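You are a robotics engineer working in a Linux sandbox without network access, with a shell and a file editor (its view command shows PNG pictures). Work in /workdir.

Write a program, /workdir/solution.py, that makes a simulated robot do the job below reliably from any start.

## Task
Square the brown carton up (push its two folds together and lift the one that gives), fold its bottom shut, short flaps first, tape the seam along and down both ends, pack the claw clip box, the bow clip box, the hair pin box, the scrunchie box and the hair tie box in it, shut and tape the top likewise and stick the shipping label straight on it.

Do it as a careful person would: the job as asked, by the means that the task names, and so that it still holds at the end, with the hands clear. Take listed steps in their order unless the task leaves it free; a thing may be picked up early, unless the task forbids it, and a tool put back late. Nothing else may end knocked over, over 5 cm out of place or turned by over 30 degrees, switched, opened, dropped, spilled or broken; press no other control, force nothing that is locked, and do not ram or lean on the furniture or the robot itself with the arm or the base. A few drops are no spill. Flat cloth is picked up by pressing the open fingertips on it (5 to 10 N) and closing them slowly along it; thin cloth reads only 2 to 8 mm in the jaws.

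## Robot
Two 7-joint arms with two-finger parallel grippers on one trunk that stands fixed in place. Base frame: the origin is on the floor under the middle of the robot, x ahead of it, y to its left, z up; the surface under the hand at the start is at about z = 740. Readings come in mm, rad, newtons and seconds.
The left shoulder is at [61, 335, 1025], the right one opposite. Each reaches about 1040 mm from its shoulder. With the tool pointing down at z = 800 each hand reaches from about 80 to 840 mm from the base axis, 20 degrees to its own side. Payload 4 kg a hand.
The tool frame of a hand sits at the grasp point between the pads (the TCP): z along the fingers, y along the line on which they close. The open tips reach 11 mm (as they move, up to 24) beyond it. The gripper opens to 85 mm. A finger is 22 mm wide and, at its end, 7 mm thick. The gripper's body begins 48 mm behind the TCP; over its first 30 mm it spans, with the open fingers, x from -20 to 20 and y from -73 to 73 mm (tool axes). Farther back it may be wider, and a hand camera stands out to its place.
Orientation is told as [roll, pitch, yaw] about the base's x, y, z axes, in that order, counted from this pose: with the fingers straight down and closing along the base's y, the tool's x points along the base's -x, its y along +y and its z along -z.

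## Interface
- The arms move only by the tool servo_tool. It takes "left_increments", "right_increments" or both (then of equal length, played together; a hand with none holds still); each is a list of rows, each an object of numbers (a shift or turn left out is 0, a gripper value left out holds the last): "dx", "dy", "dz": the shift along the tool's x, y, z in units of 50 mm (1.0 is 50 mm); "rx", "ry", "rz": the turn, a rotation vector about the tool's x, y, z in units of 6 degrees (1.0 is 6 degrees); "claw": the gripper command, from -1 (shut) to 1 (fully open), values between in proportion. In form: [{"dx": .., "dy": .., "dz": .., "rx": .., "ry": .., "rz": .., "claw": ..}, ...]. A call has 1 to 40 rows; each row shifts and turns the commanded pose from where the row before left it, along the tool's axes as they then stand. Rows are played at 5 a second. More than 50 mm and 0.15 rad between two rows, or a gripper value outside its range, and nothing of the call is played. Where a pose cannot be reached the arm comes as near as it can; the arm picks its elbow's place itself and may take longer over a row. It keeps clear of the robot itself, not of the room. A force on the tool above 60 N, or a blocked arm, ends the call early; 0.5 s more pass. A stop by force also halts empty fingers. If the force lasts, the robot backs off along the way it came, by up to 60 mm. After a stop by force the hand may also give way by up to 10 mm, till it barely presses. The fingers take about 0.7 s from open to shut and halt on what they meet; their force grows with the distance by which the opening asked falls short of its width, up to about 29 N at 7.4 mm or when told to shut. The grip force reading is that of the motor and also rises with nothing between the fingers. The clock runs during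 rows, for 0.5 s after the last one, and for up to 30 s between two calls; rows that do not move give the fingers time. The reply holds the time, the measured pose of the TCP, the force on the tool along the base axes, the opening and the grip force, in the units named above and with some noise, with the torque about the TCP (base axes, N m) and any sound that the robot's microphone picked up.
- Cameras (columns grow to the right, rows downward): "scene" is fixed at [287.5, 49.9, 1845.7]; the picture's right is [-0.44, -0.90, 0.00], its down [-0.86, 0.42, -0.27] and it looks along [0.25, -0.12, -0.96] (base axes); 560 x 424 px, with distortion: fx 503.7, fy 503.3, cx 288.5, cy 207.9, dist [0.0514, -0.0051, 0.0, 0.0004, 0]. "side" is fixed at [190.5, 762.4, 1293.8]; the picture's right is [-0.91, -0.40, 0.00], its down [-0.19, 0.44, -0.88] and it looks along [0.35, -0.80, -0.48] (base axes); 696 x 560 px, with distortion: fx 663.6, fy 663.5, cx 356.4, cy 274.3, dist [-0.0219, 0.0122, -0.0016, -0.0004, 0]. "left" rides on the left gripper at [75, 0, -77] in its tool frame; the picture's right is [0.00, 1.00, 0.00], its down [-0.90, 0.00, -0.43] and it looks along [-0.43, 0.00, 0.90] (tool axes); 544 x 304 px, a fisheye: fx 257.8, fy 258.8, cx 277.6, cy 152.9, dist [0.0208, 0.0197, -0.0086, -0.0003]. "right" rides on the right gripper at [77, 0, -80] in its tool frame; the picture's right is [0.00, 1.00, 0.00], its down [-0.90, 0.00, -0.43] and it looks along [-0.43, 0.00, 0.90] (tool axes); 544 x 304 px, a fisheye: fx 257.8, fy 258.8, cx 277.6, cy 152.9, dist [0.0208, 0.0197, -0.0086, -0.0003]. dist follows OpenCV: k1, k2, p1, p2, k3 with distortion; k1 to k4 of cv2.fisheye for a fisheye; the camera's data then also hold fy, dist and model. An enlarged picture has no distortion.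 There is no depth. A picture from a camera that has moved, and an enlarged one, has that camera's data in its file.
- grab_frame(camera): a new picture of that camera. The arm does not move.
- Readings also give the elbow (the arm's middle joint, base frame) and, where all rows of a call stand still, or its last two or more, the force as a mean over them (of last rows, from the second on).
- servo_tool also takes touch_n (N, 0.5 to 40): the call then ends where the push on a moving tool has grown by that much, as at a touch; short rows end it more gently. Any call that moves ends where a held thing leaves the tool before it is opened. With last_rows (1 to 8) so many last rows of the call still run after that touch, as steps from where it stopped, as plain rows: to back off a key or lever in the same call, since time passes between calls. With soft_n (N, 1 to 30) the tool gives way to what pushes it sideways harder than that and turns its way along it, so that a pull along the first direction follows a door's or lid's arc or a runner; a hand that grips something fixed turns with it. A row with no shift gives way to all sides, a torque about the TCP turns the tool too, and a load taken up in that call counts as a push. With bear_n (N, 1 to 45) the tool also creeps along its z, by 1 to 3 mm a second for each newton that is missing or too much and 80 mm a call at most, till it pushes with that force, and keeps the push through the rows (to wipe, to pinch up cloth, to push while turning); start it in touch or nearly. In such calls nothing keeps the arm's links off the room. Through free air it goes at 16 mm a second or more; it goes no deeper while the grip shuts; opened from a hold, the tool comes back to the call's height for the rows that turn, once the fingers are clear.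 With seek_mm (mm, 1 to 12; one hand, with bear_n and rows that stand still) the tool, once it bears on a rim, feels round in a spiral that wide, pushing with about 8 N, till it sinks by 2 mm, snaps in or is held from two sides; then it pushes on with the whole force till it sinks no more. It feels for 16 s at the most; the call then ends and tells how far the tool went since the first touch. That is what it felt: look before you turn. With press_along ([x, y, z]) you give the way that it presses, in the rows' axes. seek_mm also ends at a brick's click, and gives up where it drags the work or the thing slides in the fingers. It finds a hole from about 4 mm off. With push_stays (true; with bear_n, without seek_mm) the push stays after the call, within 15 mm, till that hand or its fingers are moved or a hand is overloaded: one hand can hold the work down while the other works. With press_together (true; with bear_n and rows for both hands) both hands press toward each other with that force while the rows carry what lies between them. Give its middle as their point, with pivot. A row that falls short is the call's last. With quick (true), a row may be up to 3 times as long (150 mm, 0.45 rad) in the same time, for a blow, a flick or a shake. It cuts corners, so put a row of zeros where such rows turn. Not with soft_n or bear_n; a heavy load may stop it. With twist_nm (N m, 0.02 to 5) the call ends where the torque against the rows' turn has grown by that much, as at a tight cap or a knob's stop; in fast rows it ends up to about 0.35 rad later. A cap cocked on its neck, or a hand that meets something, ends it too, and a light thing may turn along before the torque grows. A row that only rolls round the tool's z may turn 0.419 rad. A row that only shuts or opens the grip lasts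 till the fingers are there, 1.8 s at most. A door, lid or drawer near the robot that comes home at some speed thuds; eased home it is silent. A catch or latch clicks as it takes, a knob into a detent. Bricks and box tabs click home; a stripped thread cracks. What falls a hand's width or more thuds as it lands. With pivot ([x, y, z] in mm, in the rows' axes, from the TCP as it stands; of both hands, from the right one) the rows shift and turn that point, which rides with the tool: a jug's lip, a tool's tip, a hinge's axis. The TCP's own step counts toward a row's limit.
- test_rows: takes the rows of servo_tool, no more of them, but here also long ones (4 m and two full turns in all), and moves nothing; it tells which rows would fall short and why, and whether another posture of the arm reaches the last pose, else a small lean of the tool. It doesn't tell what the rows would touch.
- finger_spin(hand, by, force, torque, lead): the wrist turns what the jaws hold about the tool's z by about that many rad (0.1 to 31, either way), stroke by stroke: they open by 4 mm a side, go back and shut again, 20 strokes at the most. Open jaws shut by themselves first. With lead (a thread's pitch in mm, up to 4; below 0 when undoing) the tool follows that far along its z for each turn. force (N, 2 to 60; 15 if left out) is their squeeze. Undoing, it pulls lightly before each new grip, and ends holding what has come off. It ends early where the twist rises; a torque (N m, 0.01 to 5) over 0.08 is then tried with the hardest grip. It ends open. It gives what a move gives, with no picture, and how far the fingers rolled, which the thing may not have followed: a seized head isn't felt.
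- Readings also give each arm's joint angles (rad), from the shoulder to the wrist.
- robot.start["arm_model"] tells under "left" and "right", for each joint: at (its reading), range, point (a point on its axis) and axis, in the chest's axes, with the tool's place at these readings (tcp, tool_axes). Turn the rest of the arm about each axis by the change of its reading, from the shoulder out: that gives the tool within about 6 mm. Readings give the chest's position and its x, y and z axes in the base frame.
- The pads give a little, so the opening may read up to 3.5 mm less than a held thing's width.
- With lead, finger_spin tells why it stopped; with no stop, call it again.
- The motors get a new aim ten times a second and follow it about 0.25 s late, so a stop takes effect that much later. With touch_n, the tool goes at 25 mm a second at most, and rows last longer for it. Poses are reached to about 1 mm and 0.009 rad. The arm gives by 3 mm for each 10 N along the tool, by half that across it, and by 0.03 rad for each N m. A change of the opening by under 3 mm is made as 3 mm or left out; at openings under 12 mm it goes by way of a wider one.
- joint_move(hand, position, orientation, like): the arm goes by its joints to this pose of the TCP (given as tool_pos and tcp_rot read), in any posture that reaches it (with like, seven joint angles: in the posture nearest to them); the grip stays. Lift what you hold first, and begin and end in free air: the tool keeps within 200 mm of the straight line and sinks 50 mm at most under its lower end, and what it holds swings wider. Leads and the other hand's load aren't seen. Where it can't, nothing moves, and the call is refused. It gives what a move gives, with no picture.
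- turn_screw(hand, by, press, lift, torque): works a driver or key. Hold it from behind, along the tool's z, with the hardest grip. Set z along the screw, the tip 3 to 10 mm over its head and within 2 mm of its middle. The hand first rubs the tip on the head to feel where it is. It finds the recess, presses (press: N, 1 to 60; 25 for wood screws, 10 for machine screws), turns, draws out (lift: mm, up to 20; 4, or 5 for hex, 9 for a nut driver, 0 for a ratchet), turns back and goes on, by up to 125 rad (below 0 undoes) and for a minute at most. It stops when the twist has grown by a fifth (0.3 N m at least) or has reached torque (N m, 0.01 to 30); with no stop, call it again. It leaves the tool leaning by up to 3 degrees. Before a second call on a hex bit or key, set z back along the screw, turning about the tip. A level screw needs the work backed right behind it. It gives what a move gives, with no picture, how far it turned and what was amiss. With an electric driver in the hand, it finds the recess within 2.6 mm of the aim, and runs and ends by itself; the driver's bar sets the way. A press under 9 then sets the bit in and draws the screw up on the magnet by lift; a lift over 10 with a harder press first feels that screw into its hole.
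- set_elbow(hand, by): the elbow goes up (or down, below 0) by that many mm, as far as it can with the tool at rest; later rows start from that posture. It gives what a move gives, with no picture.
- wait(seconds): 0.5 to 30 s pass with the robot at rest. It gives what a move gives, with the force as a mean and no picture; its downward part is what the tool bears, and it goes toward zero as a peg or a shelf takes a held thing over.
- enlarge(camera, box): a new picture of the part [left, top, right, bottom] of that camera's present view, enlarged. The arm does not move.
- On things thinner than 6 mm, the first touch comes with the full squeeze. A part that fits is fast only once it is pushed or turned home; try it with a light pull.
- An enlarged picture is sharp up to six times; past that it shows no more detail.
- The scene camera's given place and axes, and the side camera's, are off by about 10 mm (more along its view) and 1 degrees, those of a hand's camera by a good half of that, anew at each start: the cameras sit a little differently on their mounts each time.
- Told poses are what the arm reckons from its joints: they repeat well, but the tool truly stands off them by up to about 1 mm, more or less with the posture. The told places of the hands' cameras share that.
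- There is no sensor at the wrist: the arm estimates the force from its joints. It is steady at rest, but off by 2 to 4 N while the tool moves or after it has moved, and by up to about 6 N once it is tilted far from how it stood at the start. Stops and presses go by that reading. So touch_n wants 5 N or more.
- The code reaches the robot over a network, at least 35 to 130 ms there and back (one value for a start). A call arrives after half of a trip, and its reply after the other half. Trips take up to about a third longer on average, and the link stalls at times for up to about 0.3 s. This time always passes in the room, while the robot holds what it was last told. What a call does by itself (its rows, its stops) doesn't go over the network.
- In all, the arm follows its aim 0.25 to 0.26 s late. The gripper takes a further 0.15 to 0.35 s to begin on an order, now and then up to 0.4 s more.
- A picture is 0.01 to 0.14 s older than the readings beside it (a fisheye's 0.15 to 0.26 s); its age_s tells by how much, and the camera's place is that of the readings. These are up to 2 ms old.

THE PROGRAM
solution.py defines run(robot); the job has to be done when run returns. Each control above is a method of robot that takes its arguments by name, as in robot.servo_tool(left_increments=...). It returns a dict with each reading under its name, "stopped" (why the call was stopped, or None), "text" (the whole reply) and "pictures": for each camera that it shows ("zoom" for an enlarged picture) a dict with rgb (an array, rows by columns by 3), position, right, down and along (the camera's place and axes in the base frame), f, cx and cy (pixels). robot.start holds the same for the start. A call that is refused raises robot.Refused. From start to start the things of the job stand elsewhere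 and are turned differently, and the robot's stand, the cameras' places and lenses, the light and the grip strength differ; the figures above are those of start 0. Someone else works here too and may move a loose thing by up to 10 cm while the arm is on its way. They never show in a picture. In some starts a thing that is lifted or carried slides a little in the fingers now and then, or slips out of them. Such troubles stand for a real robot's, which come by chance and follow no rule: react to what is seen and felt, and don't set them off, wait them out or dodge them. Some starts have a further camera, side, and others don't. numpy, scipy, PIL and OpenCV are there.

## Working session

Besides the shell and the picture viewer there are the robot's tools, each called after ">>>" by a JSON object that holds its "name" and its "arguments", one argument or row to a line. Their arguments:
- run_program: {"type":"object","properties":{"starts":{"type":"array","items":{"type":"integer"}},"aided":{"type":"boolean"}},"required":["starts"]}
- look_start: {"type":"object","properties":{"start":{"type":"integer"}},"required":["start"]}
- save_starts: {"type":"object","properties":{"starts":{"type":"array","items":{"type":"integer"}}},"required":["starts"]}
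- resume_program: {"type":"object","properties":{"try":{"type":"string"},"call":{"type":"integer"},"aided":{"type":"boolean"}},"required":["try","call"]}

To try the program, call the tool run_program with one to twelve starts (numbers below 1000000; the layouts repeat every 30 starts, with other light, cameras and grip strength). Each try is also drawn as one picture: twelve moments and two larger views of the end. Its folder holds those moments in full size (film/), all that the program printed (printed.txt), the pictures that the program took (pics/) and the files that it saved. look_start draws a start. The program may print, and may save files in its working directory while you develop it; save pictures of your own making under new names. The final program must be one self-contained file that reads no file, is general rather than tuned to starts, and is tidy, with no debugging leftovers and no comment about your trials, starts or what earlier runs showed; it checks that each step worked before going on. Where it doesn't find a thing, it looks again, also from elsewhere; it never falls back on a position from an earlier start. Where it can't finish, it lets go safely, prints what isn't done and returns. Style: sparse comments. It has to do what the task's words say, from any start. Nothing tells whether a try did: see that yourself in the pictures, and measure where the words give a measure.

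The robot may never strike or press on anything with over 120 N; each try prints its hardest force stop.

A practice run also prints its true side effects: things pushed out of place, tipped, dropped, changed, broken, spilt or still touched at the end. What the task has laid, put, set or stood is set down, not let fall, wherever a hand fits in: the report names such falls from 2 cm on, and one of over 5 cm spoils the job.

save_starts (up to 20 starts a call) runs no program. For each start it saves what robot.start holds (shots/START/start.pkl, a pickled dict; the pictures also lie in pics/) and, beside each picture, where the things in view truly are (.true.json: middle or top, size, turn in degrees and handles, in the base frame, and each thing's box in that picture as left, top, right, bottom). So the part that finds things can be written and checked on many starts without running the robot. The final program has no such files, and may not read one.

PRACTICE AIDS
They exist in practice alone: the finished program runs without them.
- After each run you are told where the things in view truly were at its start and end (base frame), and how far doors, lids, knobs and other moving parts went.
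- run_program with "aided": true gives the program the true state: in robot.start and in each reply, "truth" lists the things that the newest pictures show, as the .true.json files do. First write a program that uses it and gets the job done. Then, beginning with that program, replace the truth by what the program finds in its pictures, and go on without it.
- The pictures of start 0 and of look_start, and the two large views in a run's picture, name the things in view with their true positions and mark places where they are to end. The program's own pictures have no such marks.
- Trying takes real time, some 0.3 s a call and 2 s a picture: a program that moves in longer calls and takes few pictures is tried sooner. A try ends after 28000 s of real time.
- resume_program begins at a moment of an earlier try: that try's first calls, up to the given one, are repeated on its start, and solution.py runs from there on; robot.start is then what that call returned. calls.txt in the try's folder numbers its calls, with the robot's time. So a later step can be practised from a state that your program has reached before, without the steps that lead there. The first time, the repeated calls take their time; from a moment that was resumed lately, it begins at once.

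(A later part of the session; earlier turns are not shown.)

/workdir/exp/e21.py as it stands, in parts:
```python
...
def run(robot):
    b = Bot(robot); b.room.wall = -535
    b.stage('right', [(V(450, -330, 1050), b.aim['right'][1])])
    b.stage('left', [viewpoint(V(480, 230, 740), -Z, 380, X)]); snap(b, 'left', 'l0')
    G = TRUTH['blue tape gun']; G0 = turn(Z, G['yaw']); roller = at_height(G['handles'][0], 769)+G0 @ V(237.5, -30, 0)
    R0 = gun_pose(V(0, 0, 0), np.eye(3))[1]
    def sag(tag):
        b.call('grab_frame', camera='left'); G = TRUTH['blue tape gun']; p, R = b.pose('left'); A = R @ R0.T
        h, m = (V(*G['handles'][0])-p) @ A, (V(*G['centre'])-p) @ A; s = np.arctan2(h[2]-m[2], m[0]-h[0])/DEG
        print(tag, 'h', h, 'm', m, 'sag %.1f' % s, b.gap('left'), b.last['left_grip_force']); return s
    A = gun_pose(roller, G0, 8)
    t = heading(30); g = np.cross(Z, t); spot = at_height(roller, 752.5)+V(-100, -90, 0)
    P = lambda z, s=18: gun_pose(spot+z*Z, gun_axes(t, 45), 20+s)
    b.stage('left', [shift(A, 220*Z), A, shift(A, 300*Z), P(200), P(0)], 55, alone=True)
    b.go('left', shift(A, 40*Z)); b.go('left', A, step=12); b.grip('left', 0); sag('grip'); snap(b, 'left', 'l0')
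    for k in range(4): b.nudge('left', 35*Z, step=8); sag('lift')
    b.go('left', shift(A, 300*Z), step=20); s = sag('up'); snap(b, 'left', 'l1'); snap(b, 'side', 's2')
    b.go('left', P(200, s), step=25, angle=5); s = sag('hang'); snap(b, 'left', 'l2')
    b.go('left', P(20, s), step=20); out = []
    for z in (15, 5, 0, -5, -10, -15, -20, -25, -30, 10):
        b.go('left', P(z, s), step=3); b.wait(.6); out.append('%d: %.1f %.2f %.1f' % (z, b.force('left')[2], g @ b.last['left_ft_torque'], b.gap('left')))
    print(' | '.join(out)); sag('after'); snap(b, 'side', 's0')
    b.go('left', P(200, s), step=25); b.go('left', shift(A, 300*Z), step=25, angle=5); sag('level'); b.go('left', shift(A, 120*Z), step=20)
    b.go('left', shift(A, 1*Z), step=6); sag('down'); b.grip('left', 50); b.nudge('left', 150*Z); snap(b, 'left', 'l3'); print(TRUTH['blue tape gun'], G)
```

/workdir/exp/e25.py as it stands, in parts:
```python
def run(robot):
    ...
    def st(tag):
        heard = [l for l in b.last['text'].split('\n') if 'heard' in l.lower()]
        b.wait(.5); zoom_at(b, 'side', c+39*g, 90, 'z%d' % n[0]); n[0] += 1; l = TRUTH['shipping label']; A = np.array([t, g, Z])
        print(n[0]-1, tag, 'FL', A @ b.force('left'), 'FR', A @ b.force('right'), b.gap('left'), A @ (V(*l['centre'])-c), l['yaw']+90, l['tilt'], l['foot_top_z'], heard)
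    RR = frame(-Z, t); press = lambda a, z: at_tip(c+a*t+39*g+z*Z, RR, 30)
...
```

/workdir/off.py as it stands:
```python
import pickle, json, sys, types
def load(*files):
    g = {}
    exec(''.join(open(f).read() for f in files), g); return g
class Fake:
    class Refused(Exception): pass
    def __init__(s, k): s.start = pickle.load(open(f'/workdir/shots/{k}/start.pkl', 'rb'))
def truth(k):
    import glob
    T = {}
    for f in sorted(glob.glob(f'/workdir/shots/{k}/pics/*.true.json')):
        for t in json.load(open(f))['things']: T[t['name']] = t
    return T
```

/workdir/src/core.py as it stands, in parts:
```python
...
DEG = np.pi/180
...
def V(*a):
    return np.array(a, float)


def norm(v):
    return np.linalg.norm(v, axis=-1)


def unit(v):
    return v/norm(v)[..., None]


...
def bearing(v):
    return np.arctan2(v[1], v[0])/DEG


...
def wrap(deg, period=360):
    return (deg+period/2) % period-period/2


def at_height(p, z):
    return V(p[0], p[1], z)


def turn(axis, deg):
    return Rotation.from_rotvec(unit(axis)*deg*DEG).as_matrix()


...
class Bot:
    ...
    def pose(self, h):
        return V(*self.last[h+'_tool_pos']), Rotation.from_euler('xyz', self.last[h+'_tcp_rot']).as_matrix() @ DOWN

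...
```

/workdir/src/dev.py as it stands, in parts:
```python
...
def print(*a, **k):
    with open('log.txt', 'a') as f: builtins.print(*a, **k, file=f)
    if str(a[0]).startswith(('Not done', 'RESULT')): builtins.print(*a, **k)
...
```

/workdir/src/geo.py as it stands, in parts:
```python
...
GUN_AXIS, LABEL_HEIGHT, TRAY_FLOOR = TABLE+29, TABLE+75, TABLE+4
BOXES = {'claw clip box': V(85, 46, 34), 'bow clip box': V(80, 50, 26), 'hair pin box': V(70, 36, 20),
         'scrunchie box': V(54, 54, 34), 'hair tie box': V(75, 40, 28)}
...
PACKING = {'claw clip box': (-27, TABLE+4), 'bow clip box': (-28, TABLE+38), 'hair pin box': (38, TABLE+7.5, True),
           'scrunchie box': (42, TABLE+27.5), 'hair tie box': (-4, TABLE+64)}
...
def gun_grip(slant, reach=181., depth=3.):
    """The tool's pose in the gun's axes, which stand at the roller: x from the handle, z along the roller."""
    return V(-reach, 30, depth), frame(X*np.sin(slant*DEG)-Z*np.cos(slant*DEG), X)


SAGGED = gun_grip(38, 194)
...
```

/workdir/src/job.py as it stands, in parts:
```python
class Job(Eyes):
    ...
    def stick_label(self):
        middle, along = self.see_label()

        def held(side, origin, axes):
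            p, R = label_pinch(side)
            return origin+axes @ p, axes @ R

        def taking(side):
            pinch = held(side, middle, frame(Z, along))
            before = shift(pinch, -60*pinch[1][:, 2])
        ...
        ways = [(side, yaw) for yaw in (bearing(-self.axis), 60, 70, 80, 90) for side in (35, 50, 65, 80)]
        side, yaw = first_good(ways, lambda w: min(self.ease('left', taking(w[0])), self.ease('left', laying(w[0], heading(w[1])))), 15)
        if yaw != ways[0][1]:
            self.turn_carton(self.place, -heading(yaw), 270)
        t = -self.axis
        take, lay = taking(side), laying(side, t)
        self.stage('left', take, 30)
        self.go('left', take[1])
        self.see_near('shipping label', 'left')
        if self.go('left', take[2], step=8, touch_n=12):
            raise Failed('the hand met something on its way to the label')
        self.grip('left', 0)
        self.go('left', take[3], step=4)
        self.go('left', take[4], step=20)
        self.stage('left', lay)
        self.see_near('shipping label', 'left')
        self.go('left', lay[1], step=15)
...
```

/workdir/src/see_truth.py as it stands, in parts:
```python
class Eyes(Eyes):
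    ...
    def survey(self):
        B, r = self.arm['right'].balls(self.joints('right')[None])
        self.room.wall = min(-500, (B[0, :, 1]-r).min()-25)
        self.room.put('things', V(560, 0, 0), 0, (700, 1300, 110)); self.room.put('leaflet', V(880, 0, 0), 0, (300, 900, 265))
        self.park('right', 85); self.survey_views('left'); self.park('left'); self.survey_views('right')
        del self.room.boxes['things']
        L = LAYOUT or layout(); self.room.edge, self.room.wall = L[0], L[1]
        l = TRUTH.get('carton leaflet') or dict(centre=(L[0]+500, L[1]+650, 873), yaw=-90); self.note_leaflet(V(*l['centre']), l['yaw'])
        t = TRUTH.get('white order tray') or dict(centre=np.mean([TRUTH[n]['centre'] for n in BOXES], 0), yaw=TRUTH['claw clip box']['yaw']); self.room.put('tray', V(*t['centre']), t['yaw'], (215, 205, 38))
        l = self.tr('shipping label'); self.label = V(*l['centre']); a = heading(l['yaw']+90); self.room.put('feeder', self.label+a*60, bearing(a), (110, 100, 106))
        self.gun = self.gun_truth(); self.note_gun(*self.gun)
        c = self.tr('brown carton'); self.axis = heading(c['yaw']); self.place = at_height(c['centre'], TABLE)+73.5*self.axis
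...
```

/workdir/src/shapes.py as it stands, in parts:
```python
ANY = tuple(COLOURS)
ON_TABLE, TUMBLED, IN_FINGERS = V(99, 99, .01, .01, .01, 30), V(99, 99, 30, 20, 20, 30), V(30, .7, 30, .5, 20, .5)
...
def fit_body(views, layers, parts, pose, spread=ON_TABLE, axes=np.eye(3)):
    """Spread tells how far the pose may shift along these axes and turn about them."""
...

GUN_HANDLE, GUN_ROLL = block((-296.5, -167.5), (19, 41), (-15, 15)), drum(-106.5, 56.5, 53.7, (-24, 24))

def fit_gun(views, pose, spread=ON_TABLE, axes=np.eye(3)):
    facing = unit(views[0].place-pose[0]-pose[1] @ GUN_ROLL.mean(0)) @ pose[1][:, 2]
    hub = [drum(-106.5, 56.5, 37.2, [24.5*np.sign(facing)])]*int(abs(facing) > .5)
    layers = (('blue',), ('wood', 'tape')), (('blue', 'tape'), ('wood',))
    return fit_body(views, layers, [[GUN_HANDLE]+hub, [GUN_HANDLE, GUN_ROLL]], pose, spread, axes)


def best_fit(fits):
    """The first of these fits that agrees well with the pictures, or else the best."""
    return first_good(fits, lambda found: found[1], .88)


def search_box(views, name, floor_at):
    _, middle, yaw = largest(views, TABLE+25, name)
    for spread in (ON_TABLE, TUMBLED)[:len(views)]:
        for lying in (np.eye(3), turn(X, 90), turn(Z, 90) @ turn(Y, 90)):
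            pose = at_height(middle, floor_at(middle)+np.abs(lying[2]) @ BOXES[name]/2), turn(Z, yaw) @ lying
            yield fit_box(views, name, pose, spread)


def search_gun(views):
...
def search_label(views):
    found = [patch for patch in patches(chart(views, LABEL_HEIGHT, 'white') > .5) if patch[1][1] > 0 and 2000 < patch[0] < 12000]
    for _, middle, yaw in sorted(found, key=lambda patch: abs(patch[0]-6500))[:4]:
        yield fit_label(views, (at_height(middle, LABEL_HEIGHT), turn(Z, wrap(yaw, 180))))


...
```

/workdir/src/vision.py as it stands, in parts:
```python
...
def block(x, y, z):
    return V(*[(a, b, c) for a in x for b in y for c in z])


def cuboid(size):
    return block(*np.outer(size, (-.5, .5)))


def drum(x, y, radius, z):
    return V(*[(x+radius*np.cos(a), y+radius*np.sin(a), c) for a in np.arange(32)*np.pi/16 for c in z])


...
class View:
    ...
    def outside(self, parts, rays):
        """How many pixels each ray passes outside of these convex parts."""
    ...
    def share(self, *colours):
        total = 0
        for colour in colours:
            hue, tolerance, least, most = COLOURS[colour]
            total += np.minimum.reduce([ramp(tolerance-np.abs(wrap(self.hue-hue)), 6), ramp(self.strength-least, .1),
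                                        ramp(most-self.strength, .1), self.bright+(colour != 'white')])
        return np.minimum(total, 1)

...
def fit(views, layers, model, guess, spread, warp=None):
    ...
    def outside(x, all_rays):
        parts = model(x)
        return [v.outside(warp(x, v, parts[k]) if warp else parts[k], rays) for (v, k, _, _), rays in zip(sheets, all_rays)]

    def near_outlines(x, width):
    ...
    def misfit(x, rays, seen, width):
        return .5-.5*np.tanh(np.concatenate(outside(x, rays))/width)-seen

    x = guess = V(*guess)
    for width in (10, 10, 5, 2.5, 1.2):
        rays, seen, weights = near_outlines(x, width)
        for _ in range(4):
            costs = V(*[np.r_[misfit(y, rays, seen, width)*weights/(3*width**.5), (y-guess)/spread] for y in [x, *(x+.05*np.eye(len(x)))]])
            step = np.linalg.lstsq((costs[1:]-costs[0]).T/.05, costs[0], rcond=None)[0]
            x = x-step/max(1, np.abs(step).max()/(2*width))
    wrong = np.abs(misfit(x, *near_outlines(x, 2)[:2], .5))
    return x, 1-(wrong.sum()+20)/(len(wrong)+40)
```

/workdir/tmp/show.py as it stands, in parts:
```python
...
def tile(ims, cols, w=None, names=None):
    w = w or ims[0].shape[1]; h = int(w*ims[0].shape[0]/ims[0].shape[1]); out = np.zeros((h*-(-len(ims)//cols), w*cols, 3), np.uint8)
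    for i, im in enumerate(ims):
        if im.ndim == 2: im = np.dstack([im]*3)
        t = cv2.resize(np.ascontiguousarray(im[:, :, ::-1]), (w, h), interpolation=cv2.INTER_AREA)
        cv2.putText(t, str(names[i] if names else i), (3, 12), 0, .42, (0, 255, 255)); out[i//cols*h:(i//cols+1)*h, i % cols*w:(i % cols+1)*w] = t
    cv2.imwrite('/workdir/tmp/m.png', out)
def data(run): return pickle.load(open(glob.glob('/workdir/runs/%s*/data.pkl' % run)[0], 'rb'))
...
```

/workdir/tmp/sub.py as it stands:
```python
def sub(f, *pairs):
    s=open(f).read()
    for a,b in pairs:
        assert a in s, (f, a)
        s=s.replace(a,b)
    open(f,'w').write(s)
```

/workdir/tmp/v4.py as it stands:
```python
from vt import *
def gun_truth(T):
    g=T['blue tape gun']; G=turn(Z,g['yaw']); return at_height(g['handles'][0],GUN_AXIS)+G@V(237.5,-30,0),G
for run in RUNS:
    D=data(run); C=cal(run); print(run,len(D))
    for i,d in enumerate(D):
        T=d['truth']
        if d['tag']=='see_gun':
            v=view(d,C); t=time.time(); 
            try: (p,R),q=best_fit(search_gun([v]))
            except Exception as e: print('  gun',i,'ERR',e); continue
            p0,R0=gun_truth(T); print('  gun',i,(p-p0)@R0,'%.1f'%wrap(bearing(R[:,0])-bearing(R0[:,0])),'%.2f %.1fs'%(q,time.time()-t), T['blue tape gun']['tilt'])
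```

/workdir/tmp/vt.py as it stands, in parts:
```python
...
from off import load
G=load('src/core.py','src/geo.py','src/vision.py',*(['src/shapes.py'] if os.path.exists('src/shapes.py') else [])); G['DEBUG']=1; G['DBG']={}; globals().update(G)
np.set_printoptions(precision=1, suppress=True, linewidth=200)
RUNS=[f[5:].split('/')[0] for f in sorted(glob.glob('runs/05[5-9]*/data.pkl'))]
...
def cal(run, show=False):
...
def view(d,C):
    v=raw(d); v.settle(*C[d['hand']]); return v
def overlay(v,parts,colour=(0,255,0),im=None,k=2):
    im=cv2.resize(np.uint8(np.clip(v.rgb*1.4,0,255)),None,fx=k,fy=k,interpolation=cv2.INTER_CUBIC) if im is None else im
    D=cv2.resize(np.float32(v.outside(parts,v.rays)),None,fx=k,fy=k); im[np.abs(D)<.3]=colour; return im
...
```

```bash
cd /workdir && echo $PYTHONPATH; python3 tmp/v4.py
```

```text
055_start0 49
  gun 20 [3.  1.7 0. ] 0.3 0.97 0.2s 0
  gun 43 [ 2.4 -0.3  0. ] -0.1 0.97 0.2s 0
056_start61 26
  gun 21 [ 1.2 -2.2 -0. ] -0.1 0.97 0.2s 0
  gun 23 [ 1.3 -2.2 -0. ] -0.2 0.97 0.2s 0
  gun 25 [ 1.4 -2.2 -0. ] -0.2 0.97 0.2s 0
056_start62 19
056_start64 12
056_start67 52
  gun 20 [ 2.3  1.7 -0. ] 0.7 0.96 0.2s 0
  gun 23 [ -5.1 -61.1  -0. ] -14.6 0.65 0.1s 90
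  gun 25 [  6.4 -30.6  -0. ] -7.0 0.64 0.1s 90
  gun 50 [ 2.1  0.1 -0. ] 0.2 0.96 0.2s 0
059_start31 32
059_start32 24
059_start33 91
  gun 32 [-1.3 -1.4 -0. ] -0.0 0.97 0.2s 0
  gun 87 [ 0.  -0.4 -0. ] -0.1 0.97 0.2s 0
059_start38 21
059_start41 101
  gun 34 [0.9 0.7 0. ] 0.1 0.97 0.2s 0
  gun 89 [1.7 0.5 0. ] 0.1 0.97 0.2s 0
059_start45 45
  gun 32 [-1.9 -1.6 -0. ] -0.1 0.97 0.2s 0
  gun 37 [-1.4  1.9 -0. ] 0.7 0.97 0.2s 0
  gun 42 [-0.6 -2.3 -0. ] -0.4 0.97 0.2s 0
059_start51 88
  gun 32 [ 1.6 -0.3  0. ] 0.4 0.97 0.2s 0
059_start58 70
  gun 35 [2.3 1.4 0. ] 0.4 0.97 0.2s 0
  gun 40 [ 1.5 -0.   0. ] -0.1 0.97 0.2s 0
  gun 45 [ 1.8 -1.6  0. ] -0.4 0.96 0.2s 0
```

```bash
cd /workdir && cat > tmp/v4.py <<'E'
from vt import *
names=list(PACKING)
for run in RUNS:
    D=data(run); C=cal(run); print(run,len(D))
    for i,d in enumerate(D):
        T=d['truth']
        if d['tag']=='see_box':
            v=view(d,C); s=''
            for n in names:
                if n not in d['seen'] or abs(T[n]['foot_top_z'][0]-744)>1 or norm(V(*T[n]['centre'])[:2]-V(*T['white order tray']['centre'])[:2])>120: continue
                try: (p,R),q=best_fit(search_box([v],n,lambda m:TRAY_FLOOR))
                except Exception as e: s+=' %s ERR'%n[:6]; continue
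                s+=' %s %s %.0f %.2f|'%(n[:6],str(np.round(p-T[n]['centre']).astype(int)).replace(' ',','),wrap(bearing(R[:,0])-T[n]['yaw'],90 if 'scr' in n else 180),q)
            print('  box',i,s)
        if d['tag']=='see_label':
            v=view(d,C); (p,R),q=best_fit(search_label([v])); l=T['shipping label']; print('  label',i,p-l['centre'],'%.1f %.2f'%(wrap(bearing(R[:,0])-l['yaw']-90),q))
E
cd /workdir && python3 tmp/v4.py
```

```text
055_start0 49
  box 31  claw c [-1,-2,,0] 0 0.85| bow cl [-2,-1,,0] -0 0.84| hair p [1,1,0] -0 0.96| scrunc [-44,,,7,,,0] -5 0.95| hair t [0,0,0] -1 0.91|
  box 33  bow cl [-1,-2,,0] -0 0.84| hair p [,1,-1,,0] 1 0.96| scrunc [1,1,0] 0 0.89| hair t [,2,-2,,0] -1 0.95|
  box 35  hair p [-1,-1,,0] -0 0.91| scrunc [-1,,1,,0] -0 0.91| hair t [1,1,0] 0 0.94|
  box 37  scrunc [,0,-1,,0] 0 0.92| hair t [,1,-2,,0] 0 0.92|
  box 39  hair t [-1,-2,,0] -0 0.91|
  label 48 [ 2.7 -0.7  0. ] -0.2 0.91
056_start61 26
056_start62 19
056_start64 12
056_start67 52
  box 36  claw c [-1,-1,,0] 0 0.88| bow cl [-1,-2,,0] 0 0.86| hair p [-1,,1,,0] -0 0.95| scrunc ERR hair t [-1,,2,,0] 0 0.91|
  box 38  bow cl [,1,-1,,0] 0 0.86| hair p [2,1,0] -0 0.95| scrunc [0,1,0] 1 0.78| hair t [1,1,0] -0 0.94|
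  box 40  bow cl [,0,-1,,0] -0 0.88| hair p [1,0,0] -1 0.95| scrunc [,0,-4,10] 2 0.83| hair t [0,1,0] 0 0.91|
  box 42  hair p [,1,-1,,0] 0 0.91| scrunc [-2,,0,,0] 0 0.95| hair t [0,2,0] 0 0.94|
  box 44  scrunc [-1,,0,,0] 0 0.94| hair t [0,0,0] -1 0.93|
  box 46  hair t [,0,-1,,0] 0 0.91|
059_start31 32
059_start32 24
059_start33 91
  box 55  claw c [-1,,0,,0] -0 0.87| bow cl [0,1,0] -0 0.84| hair p [,1,-1,,0] -1 0.93| scrunc [1,2,0] -1 0.94| hair t [,1,-1,,0] -0 0.95|
  box 60  bow cl [-1,,0,,0] -0 0.86| hair p [,0,-1,,0] -1 0.96| scrunc [,1,-1,,0] -0 0.89| hair t [,0,-2,,0] -0 0.95|
  box 65  hair p [,1,-2,,0] -0 0.92| scrunc [3,0,0] -1 0.91| hair t [,3,-2,,0] -0 0.91|
  box 70  scrunc [,1,-1,,0] -0 0.92| hair t [,2,-2,,0] -1 0.95|
  box 75  hair t [,1,-2,,0] -0 0.91|
059_start38 21
059_start41 101
  box 57  claw c [,1,-1,,0] -0 0.85| bow cl [0,0,0] -1 0.85| hair p [2,2,0] -0 0.95| scrunc ERR hair t [2,1,0] -1 0.95|
  box 62  bow cl [,1,-1,,0] -0 0.85| hair p [3,0,0] -0 0.95| scrunc [3,1,0] -3 0.81| hair t [3,0,0] 0 0.95|
  box 67  hair p [1,0,0] -1 0.91| scrunc [-1,,2,,0] -1 0.94| hair t [2,2,0] -1 0.93|
  box 72  scrunc [,1,-1,,0] -1 0.91| hair t [,3,-1,,0] -1 0.94|
  box 77  hair t [1,0,0] -1 0.90|
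  label 96 [ 0.8 -0.   0. ] 0.1 0.90
059_start45 45
059_start51 88
  box 55  claw c [-2,,0,,0] -0 0.89| bow cl [-1,,0,,0] -1 0.92| hair p [0,2,0] -1 0.96| scrunc [18,27,,0] -6 0.69| hair t [0,2,0] -0 0.92|
  box 60  bow cl [-2,,3,,0] -1 0.89| hair p [0,3,0] 0 0.96| scrunc [3,7,0] -2 0.88| hair t [-1,27,,0] 89 0.90|
  box 65  hair p [2,0,0] -0 0.92| scrunc [,0,-1,,0] 0 0.80| hair t [4,1,0] -0 0.94|
  box 70  scrunc [2,2,0] -0 0.94| hair t [3,2,0] 1 0.93|
  box 75  hair t [2,0,0] -0 0.92|
059_start58 70
```

```bash
cd /workdir && cat > tmp/v5.py <<'E'
from vt import *
ims=[]
for run,i,n in (('059_start41',57,'claw clip box'),('059_start41',62,'bow clip box'),('059_start51',65,'scrunchie box'),('059_start51',60,'hair tie box')):
    D=data(run); C=cal(run); d=D[i]; v=view(d,C)
    (p,R),q=best_fit(search_box([v],n,lambda m:TRAY_FLOOR))
    ims+=[overlay(v,[p+cuboid(BOXES[n])@R.T]), np.uint8(np.dstack([v.share(n),v.share(*ANY)*.5,v.clear*.5])*255)]
tile(ims,2,800)
E
python3 tmp/v5.py
```

```text
(no output)
```

View /workdir/tmp/m.png

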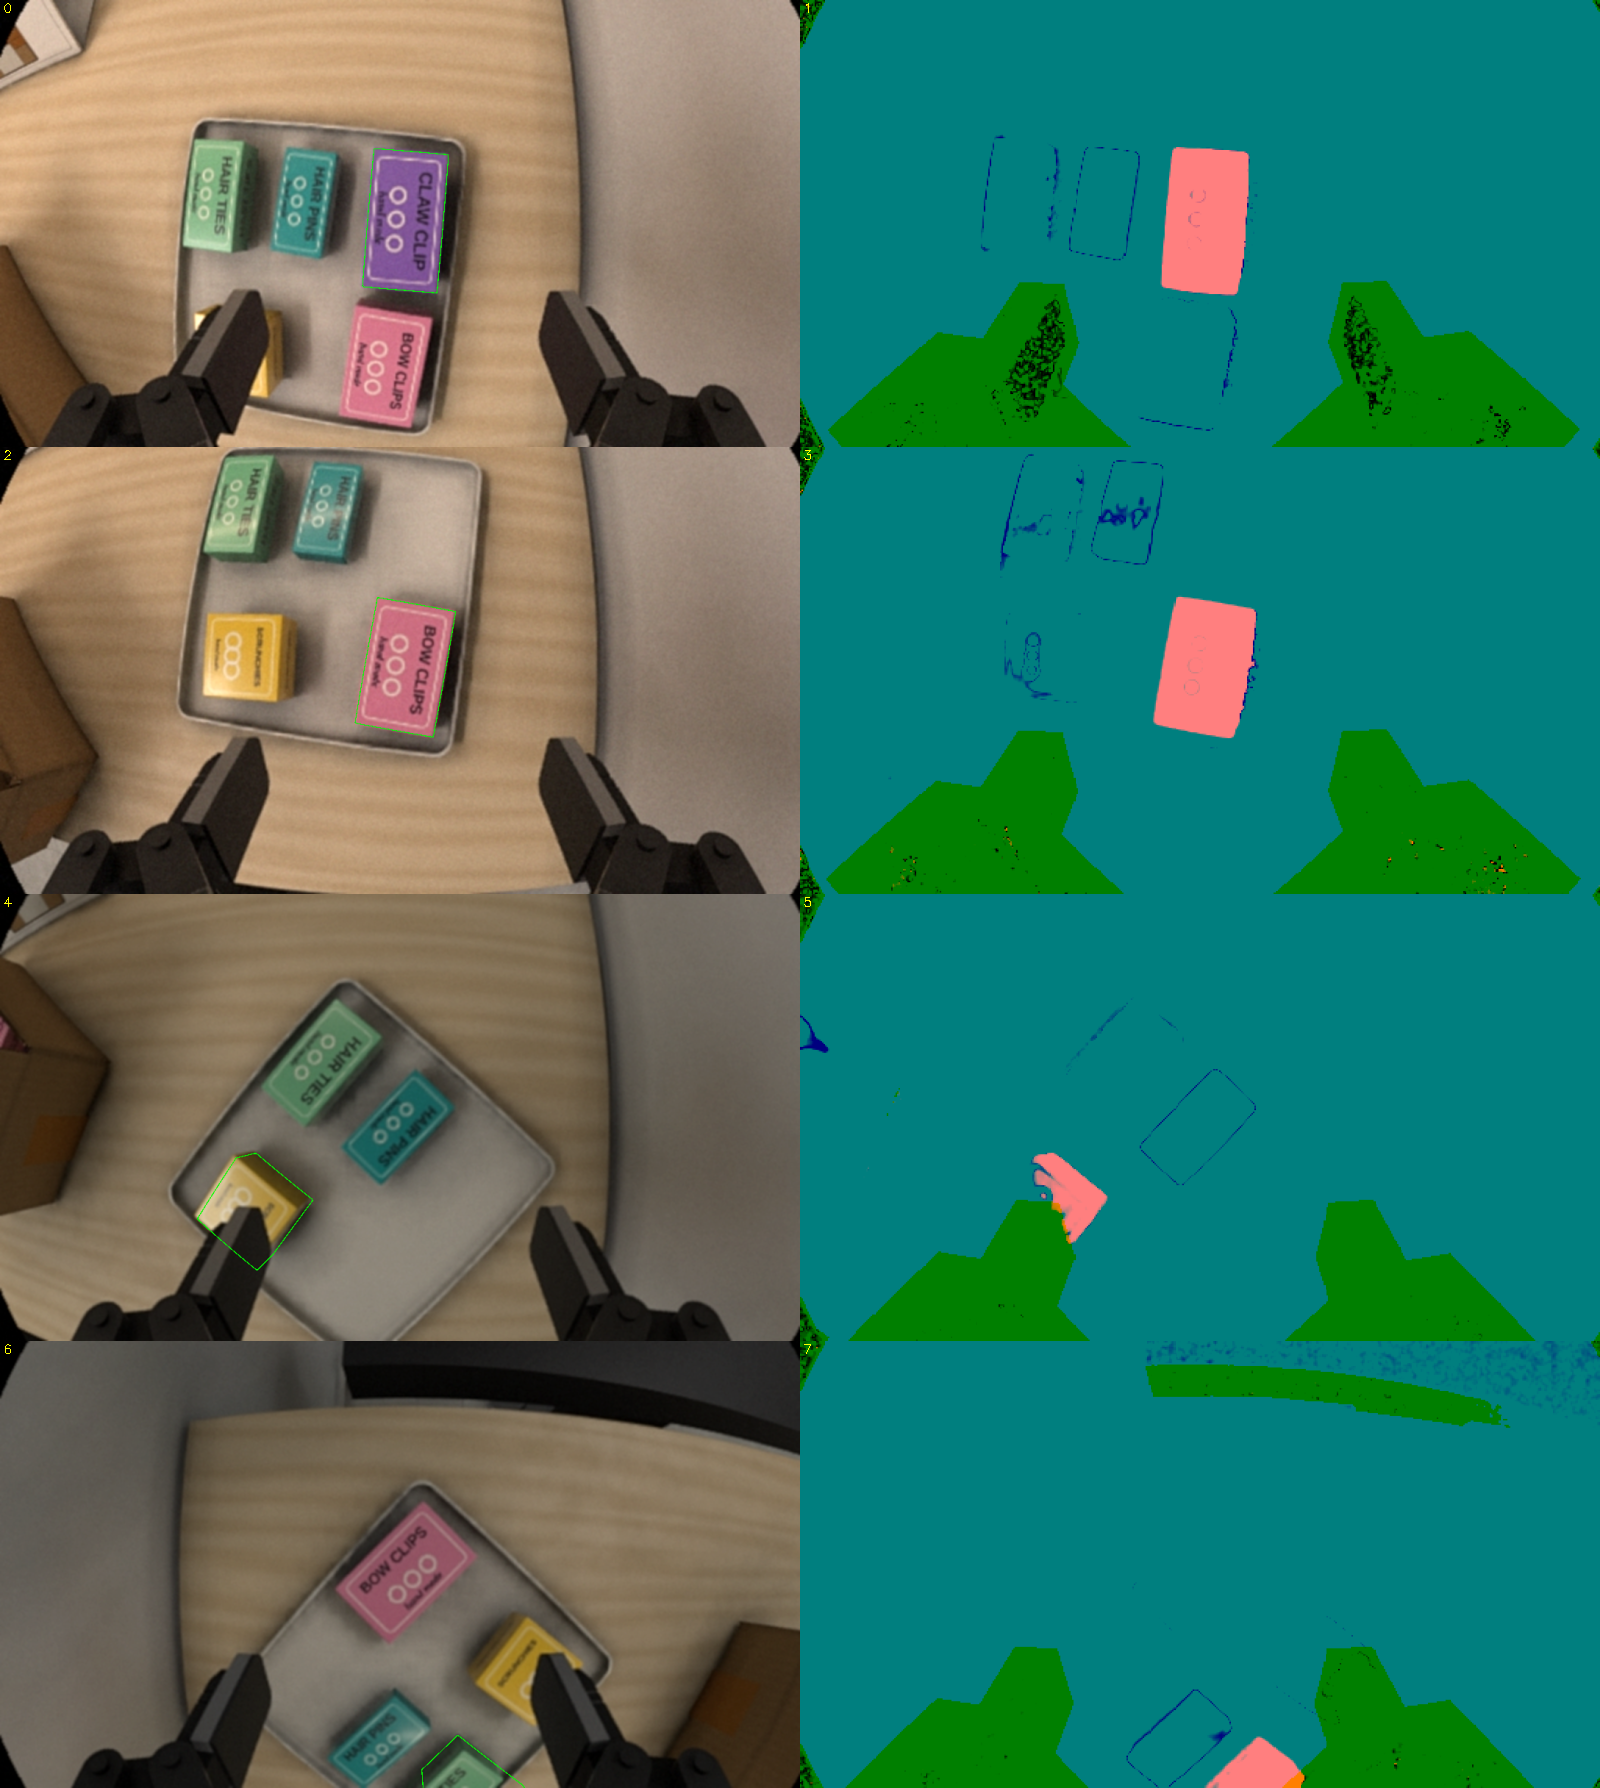

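```bash
cd /workdir && cat > tmp/e.py <<'E'
from sub import sub
sub('src/vision.py',("""    wrong = np.abs(misfit(x, *near_outlines(x, 2)[:2], .5))
    return x, 1-(wrong.sum()+20)/(len(wrong)+40)""","""    rays, seen, _ = near_outlines(x, 2.4)
    far = np.concatenate(outside(x, rays))
    wrong = np.abs((far < 0)-seen)[np.abs(far) > 2]
    return x, 1-(wrong.sum()+20)/(len(wrong)+40)"""))
E
python3 tmp/e.py; cat > tmp/v6.py <<'E'
from vt import *
ims=[]
def truth_grip(d):
    p,R=d['pose']; p0,R0=d['me']['in_hand']; s0=np.arcsin(R0[0,2])/DEG
    g=d['truth']['blue tape gun']; A=R@R0.T; h,m=(V(*g['handles'][0])-p)@A,(V(*g['centre'])-p)@A
    sag=np.arctan2(h[2]-m[2],m[0]-h[0])/DEG; S=turn(Y,sag); m=m@S
    return V(s0+sag,m[0]+142,-m[2])
for run in RUNS:
    D=data(run); C=cal(run)
    for i,d in enumerate(D):
        if d['tag']=='see_grip':
            v=view(d,C); p,R=d['pose']; g=SAGGED; A=R@g[1].T
            (q,S),a=fit_gun([v],(p-A@g[0],A),IN_FINGERS,A)
            gp,gR=S.T@(p-q),S.T@R; est=V(np.arcsin(gR[0,2])/DEG,-gp[0],gp[2])
            print(run,i,est,truth_grip(d),est-truth_grip(d),'%.1f %.2f'%(gp[1],a))
            if len(ims)<4 and i<45: ims.append(overlay(v,[q+GUN_ROLL@S.T],(255,0,0),overlay(v,[q+GUN_HANDLE@S.T])))
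tile(ims,2,544)
E
python3 tmp/v6.py
```

```text
055_start0 21 [ 23.9 184.9  -2.6] [ 21. 180.   3.] [ 2.9  4.9 -5.6] 34.1 0.99
055_start0 44 [ 25.2 185.1  -4.6] [ 21.5 180.7   3.3] [ 3.7  4.4 -7.9] 34.2 0.99
056_start67 21 [ 24.8 149.4  61.7] [ 106.9  145.6 -341.2] [-82.1   3.8 402.8] 30.0 0.61
056_start67 26 [ 23.  184.    1.1] [ 21.9 180.7   3.5] [ 1.1  3.3 -2.4] 33.5 0.99
056_start67 51 [ 23.5 184.9  -0.3] [ 21.1 181.3   3.9] [ 2.4  3.6 -4.2] 34.3 0.98
059_start33 35 [ 32.7 197.   13.3] [ 41.8 189.3   1. ] [-9.1  7.7 12.3] 29.8 0.91
059_start33 90 [ 30.9 198.2  16.2] [ 40.8 191.2   3.9] [-10.    7.   12.3] 30.0 0.92
059_start41 37 [ 27.1 194.2  18.8] [ 38.  189.9   6.5] [-10.9   4.3  12.3] 30.5 0.92
059_start41 92 [ 28.3 195.3  16.1] [ 38.7 189.8   1.9] [-10.4   5.6  14.1] 30.3 0.90
059_start51 35 [ 26.1 205.7  18.3] [ 42.4 196.2  -0.4] [-16.3   9.5  18.7] 32.2 0.93
059_start58 48 [ 28.5 197.8  17.6] [ 37.8 191.9   4.8] [-9.3  5.9 12.8] 33.4 0.91
```

View /workdir/tmp/m.png

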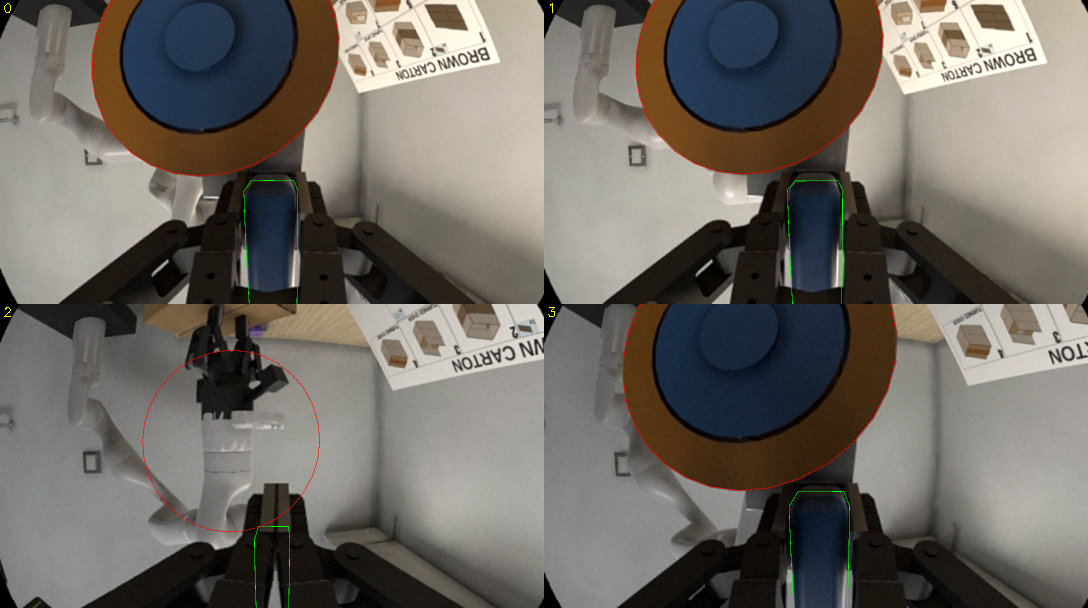

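```bash
cd /workdir && python3 - <<'E'
s=open('tmp/v6.py').read()
s=s.replace("for run in RUNS:","for run in RUNS[5:]:").replace("if len(ims)<4 and i<45: ims.append(overlay(v,[q+GUN_ROLL@S.T],(255,0,0),overlay(v,[q+GUN_HANDLE@S.T])))",
"""t=gun_grip(*truth_grip(d)); A=R@t[1].T; q2=p-A@t[0]
            if len(ims)<4 and i<45: ims+=[overlay(v,[q+GUN_ROLL@S.T],(255,0,0),overlay(v,[q+GUN_HANDLE@S.T])),overlay(v,[q2+GUN_ROLL@A.T],(255,0,0),overlay(v,[q2+drum(-106.5,56.5,37.2,[24.5])@A.T]))]""")
open('tmp/v6b.py','w').write(s)
E
python3 tmp/v6b.py >/dev/null
```

```text
(no output)
```

View /workdir/tmp/m.png

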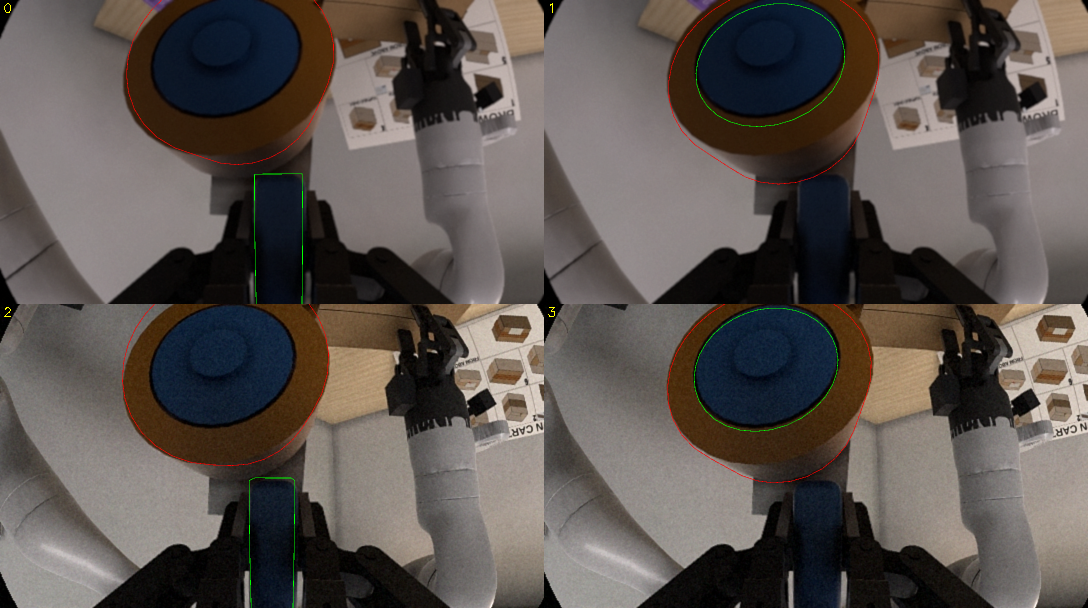

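```bash
cd /workdir && cat > tmp/v7.py <<'E'
from vt import *
exec(open('tmp/v6.py').read().split('for run in RUNS')[0].split('ims=[]')[1])
S0=[]
for run in RUNS:
    D=data(run); C=cal(run)
    for i,d in enumerate(D):
        if d['tag']=='see_grip' and d['gap']>10: S0.append((run,i,d,view(d,C)))
for hubz,hubr,foreign,spread in ((24.5,37.2,('white',),IN_FINGERS),(26,37,('white',),IN_FINGERS),(26,37,('white',),V(30,3,30,.5,20,.5))):
  print(hubz,hubr,foreign,spread)
  for run,i,d,v in S0:
    p,R=d['pose']; tg=truth_grip(d); g=SAGGED if tg[0]>30 else gun_grip(22); A=R@g[1].T
    layers=(('blue',),('tape',)),(('blue','tape'),foreign)
    (q,S),a=fit_body([v],layers,[[drum(-106.5,56.5,hubr,[hubz])],[GUN_ROLL]],(p-A@g[0],A),spread,A)
    gp,gR=S.T@(p-q),S.T@R; est=V(np.arcsin(gR[0,2])/DEG,-gp[0],gp[2]); t=gun_grip(*tg); A=R@t[1].T
    print('  ',run,i,est-tg,'roller',(q-p)@A+t[0],'roll',(q+S@V(-106.5,56.5,24)-p)@A+t[0]-V(-106.5,56.5,24),'%.2f'%a)
E
python3 tmp/v7.py
```

```text
24.5 37.2 ('white',) [30.   0.7 30.   0.5 20.   0.5]
   055_start0 21 [ 1.1  5.4 -3.3] roller [ 5.9 -1.3 -0.5] roll [ 5.5 -3.   1.9] 0.99
   055_start0 44 [ 0.5  5.3 -3.6] roller [ 5.8 -1.3  1.9] roll [ 5.2 -2.9  3. ] 0.99
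   056_start67 26 [ 0.4  3.4 -1.5] roller [ 3.7 -1.3  0.3] roll [ 3.2 -2.7  1.1] 0.99
   056_start67 51 [ 0.4  4.  -1.6] roller [ 4.4 -1.4  0.3] roll [ 3.8 -3.   1.2] 0.99
   059_start33 35 [-1.4  4.4  0. ] roller [ 4.3 -0.2  4.9] roll [ 3.7 -0.1  2. ] 0.96
   059_start33 90 [-1.8  4.1 -0.5] roller [ 4.1 -0.3  6.9] roll [ 3.3 -0.3  3.3] 0.96
   059_start41 37 [-0.7  1.9 -0.8] roller [ 2.  -0.4  3.3] roll [ 1.5 -0.7  1.7] 0.94
   059_start41 92 [-1.4  2.5  0.6] roller [ 2.7 -0.4  4.1] roll [ 1.9 -0.7  1.3] 0.95
   059_start51 35 [-0.2  3.6 -2.5] roller [ 3.8 -0.5  3.4] roll [ 3.4 -1.2  2.9] 0.93
   059_start58 48 [-1.2  3.1 -0.2] roller [ 3.8 -1.2  4.4] roll [ 2.2 -3.3  2. ] 0.97
26 37 ('white',) [30.   0.7 30.   0.5 20.   0.5]
   055_start0 21 [ 1.9  5.2 -3.9] roller [ 5.6 -1.2 -2.6] roll [ 5.6 -3.2  1.4] 0.99
   055_start0 44 [ 1.3  5.1 -4.1] roller [ 5.6 -1.2 -0.2] roll [ 5.2 -3.1  2.5] 0.99
   056_start67 26 [ 1.2  3.2 -2.1] roller [ 3.5 -1.2 -2.1] roll [ 3.3 -2.9  0.6] 0.99
   056_start67 51 [ 1.3  3.7 -2.2] roller [ 4.2 -1.3 -2.3] roll [ 3.9 -3.3  0.6] 0.99
   059_start33 35 [-1.9  4.1  1.4] roller [ 4.  -0.1  5.1] roll [ 3.3 -0.1  1.4] 0.96
   059_start33 90 [-2.3  3.7  0.6] roller [ 3.8 -0.2  7.1] roll [ 2.8 -0.4  2.8] 0.96
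   059_start41 37 [-1.   1.6  0.4] roller [ 1.8 -0.3  3. ] roll [ 1.2 -0.7  1.1] 0.95
   059_start41 92 [-1.6  2.3  1.7] roller [ 2.5 -0.3  3.7] roll [ 1.6 -0.9  0.6] 0.95
   059_start51 35 [-0.9  3.4 -1. ] roller [ 3.6 -0.5  4. ] roll [ 2.9 -1.3  2.4] 0.93
   059_start58 48 [-1.8  2.9  1.3] roller [ 3.7 -1.2  4.9] roll [ 1.9 -3.4  1.5] 0.96
26 37 ('white',) [30.   3.  30.   0.5 20.   0.5]
   055_start0 21 [ 2.1  4.7 -4.3] roller [ 4.6 -3.2 -2.6] roll [ 5.6 -3.3  1.6] 0.99
   055_start0 44 [ 1.5  4.6 -4.6] roller [ 4.6 -3.2 -0.4] roll [ 5.3 -3.2  2.6] 0.99
   056_start67 26 [ 1.6  2.7 -2.7] roller [ 2.6 -3.2 -2.4] roll [ 3.4 -3.   0.7] 0.99
   056_start67 51 [ 1.6  3.3 -2.7] roller [ 3.1 -3.4 -2.6] roll [ 3.9 -3.3  0.7] 0.99
   059_start33 35 [-1.9  4.   1.4] roller [ 3.9 -0.4  5.2] roll [ 3.3 -0.2  1.4] 0.96
   059_start33 90 [-2.1  3.6  0.4] roller [ 3.6 -0.6  6.9] roll [ 2.8 -0.5  2.8] 0.96
   059_start41 37 [-0.9  1.5  0.3] roller [ 1.6 -0.7  2.9] roll [ 1.2 -0.7  1. ] 0.95
   059_start41 92 [-1.4  2.1  1.4] roller [ 2.2 -0.9  3.6] roll [ 1.6 -0.9  0.7] 0.95
   059_start51 35 [-0.8  3.2 -1.2] roller [ 3.1 -1.4  4.1] roll [ 2.8 -1.4  2.5] 0.93
   059_start58 48 [-1.7  2.4  0.7] roller [ 2.5 -3.4  5. ] roll [ 1.8 -3.5  1.7] 0.96
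```

```bash
cd /workdir && cat > tmp/e.py <<'E'
from sub import sub
s=open('src/shapes.py').read(); a=s.index('GUN_HANDLE, GUN_ROLL ='); b=s.index('def best_fit')
s=s[:a]+'''GUN_HANDLE, GUN_ROLL = block((-296.5, -167.5), (19, 41), (-15, 15)), drum(-104.5, 56, 53.7, (-25, 25))


def fit_gun(views, pose, spread=ON_TABLE, axes=np.eye(3), ground='wood'):
    facing = unit(views[0].place-pose[0]-pose[1] @ GUN_ROLL.mean(0)) @ pose[1][:, 2]
    hub = [drum(-104.5, 56, 37.2, [25.5*np.sign(facing)])]*int(abs(facing) > .5)
    layers = (('blue',), (ground, 'tape')), (('blue', 'tape'), (ground,))
    return fit_body(views, layers, [[GUN_HANDLE]+hub, [GUN_HANDLE, GUN_ROLL]], pose, spread, axes)


'''+s[b:]
open('src/shapes.py','w').write(s)
E
python3 tmp/e.py; cat > tmp/v7.py <<'E'
from vt import *
exec(open('tmp/v6.py').read().split('for run in RUNS')[0].split('ims=[]')[1])
def gun_truth(T):
    g=T['blue tape gun']; G=turn(Z,g['yaw']); return at_height(g['handles'][0],GUN_AXIS)+G@V(237.5,-30,0),G
E=[];E2=[]
for run in RUNS:
    D=data(run); C=cal(run)
    for i,d in enumerate(D):
        if d['tag']=='see_grip' and d['gap']>10: 
            v=view(d,C); p,R=d['pose']; tg=truth_grip(d); g=SAGGED; A=R@g[1].T
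            (q,S),a=fit_gun([v],(p-A@g[0],A),IN_FINGERS,A,'white')
            gp,gR=S.T@(p-q),S.T@R; est=V(np.arcsin(gR[0,2])/DEG,-gp[0],gp[2]); t=gun_grip(*tg); A=R@t[1].T
            print('  ',run,i,est-tg,'roller',(q-p)@A+t[0],'%.2f'%a)
        if d['tag']=='see_gun' and d['truth']['blue tape gun']['tilt']==0:
            p0,R0=gun_truth(d['truth']); (p,R),q=best_fit(search_gun([view(d,C)])); h=V(-186,30,0); E.append([*((p+R@h-p0-R0@h)@R0)[:2],wrap(bearing(R[:,0])-bearing(R0[:,0])),q*10])
            if i+1<len(D) and D[i+1]['tag']=='see_near':
                (p,R),q=fit_gun([view(D[i+1],C)],(p,R)); E2.append([*((p+R@h-p0-R0@h)@R0)[:2],wrap(bearing(R[:,0])-bearing(R0[:,0])),q*10])
print(np.mean(E,0),np.std(E,0),np.min(E,0),np.max(E,0)); print(np.array(E2).T)
D=data('056_start67'); C=cal('056_start67'); print([(i,D[i]['tag']) for i in range(20,28)],D[23]['truth']['blue tape gun'])
ims=[]
for idx in ([23],[23,24],[23,24,25]):
  vs=[view(D[i],C) for i in idx]; t=time.time()
  for (p,R),q in search_gun(vs): print(idx,p+R@GUN_HANDLE.mean(0),R[2],'%.2f'%q, '%.1f'%(time.time()-t))
tile([D[i]['pic']['rgb'] for i in (22,23,24,25)],4,300)
E
python3 tmp/v7.py
```

```text
   055_start0 21 [ 1.   3.4 -2.2] roller [ 3.9 -0.9 -1. ] 0.99
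   055_start0 44 [ 0.6  3.2 -2.8] roller [ 3.6 -1.1  0.8] 0.99
   056_start67 26 [-0.2  1.5 -0. ] roller [ 2.  -0.8  0.5] 0.99
   056_start67 51 [ 0.   2.1 -0.3] roller [ 2.6 -1.   0.2] 0.99
   059_start33 35 [-0.3  3.1 -0.6] roller [3.3 0.8 1.9] 0.96
   059_start33 90 [-0.4  3.  -1.7] roller [3.1 0.6 3.2] 0.95
   059_start41 37 [-0.3  1.  -0.1] roller [1.2 0.7 1.2] 0.93
   059_start41 92 [-0.6  1.4  0.7] roller [1.7 0.5 1.5] 0.94
   059_start51 35 [ 0.3  2.8 -2. ] roller [3.  0.3 1.1] 0.95
   059_start58 48 [-0.9  2.1  0.6] roller [ 2.8 -0.5  2.4] 0.96
[-0.4 -0.5  0.2  9.8] [1.4 0.8 0.3 0. ] [-3.2 -1.6 -0.2  9.8] [1.6 0.9 0.9 9.9]
[[-2.1 -1.7 -0.9 -0.6 -2.  -2.2 -2.2 -0.1  0.1 -0.8 -0.4]
 [-1.1 -0.2  0.   0.2 -1.8 -0.8 -1.4 -3.2 -1.1 -1.1 -1.3]
 [ 0.2  0.2  0.4  0.3 -0.1  0.6 -0.3  0.2  0.6  0.1 -0. ]
 [ 9.7  9.5  9.6  9.6  9.6  9.6  9.6  9.7  9.5  9.5  9.5]]
[(20, 'see_gun'), (21, 'see_grip'), (22, 'see_carton'), (23, 'see_gun'), (24, 'see_carton'), (25, 'see_gun'), (26, 'see_grip'), (27, 'see_carton')] {'name': 'blue tape gun', 'centre': [514.0, 189.0, 786.0], 'size': [307.0, 125.0, 58.0], 'yaw': -16.0, 'tilt': 90, 'foot_top_z': [706.0, 865.0], 'handles': [[427.0, 215.0, 758.0]]}
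[23] [439.6 208.  769. ] [0. 0. 1.] 0.72 0.1
[23, 24] [439.5 206.1 769. ] [ 0. -0.  1.] 0.75 0.2
[23, 24] [433.1 210.1 762. ] [ 0.3 -0.8 -0.5] 0.90 0.4
[23, 24] [433.  210.1 755.4] [0.1 1.  0. ] 0.95 0.6
[23, 24] [431.2 210.6 762.1] [ 0.4 -0.9 -0.1] 0.92 0.7
[23, 24, 25] [439.7 204.1 769. ] [0. 0. 1.] 0.74 0.4
[23, 24, 25] [431.6 207.8 760.9] [ 0.3 -0.9 -0.2] 0.88 0.6
[23, 24, 25] [432.7 208.  753.4] [ 0.1  1.  -0. ] 0.94 0.8
[23, 24, 25] [430.5 208.  763.7] [ 0.4 -0.9 -0. ] 0.90 1.1
```

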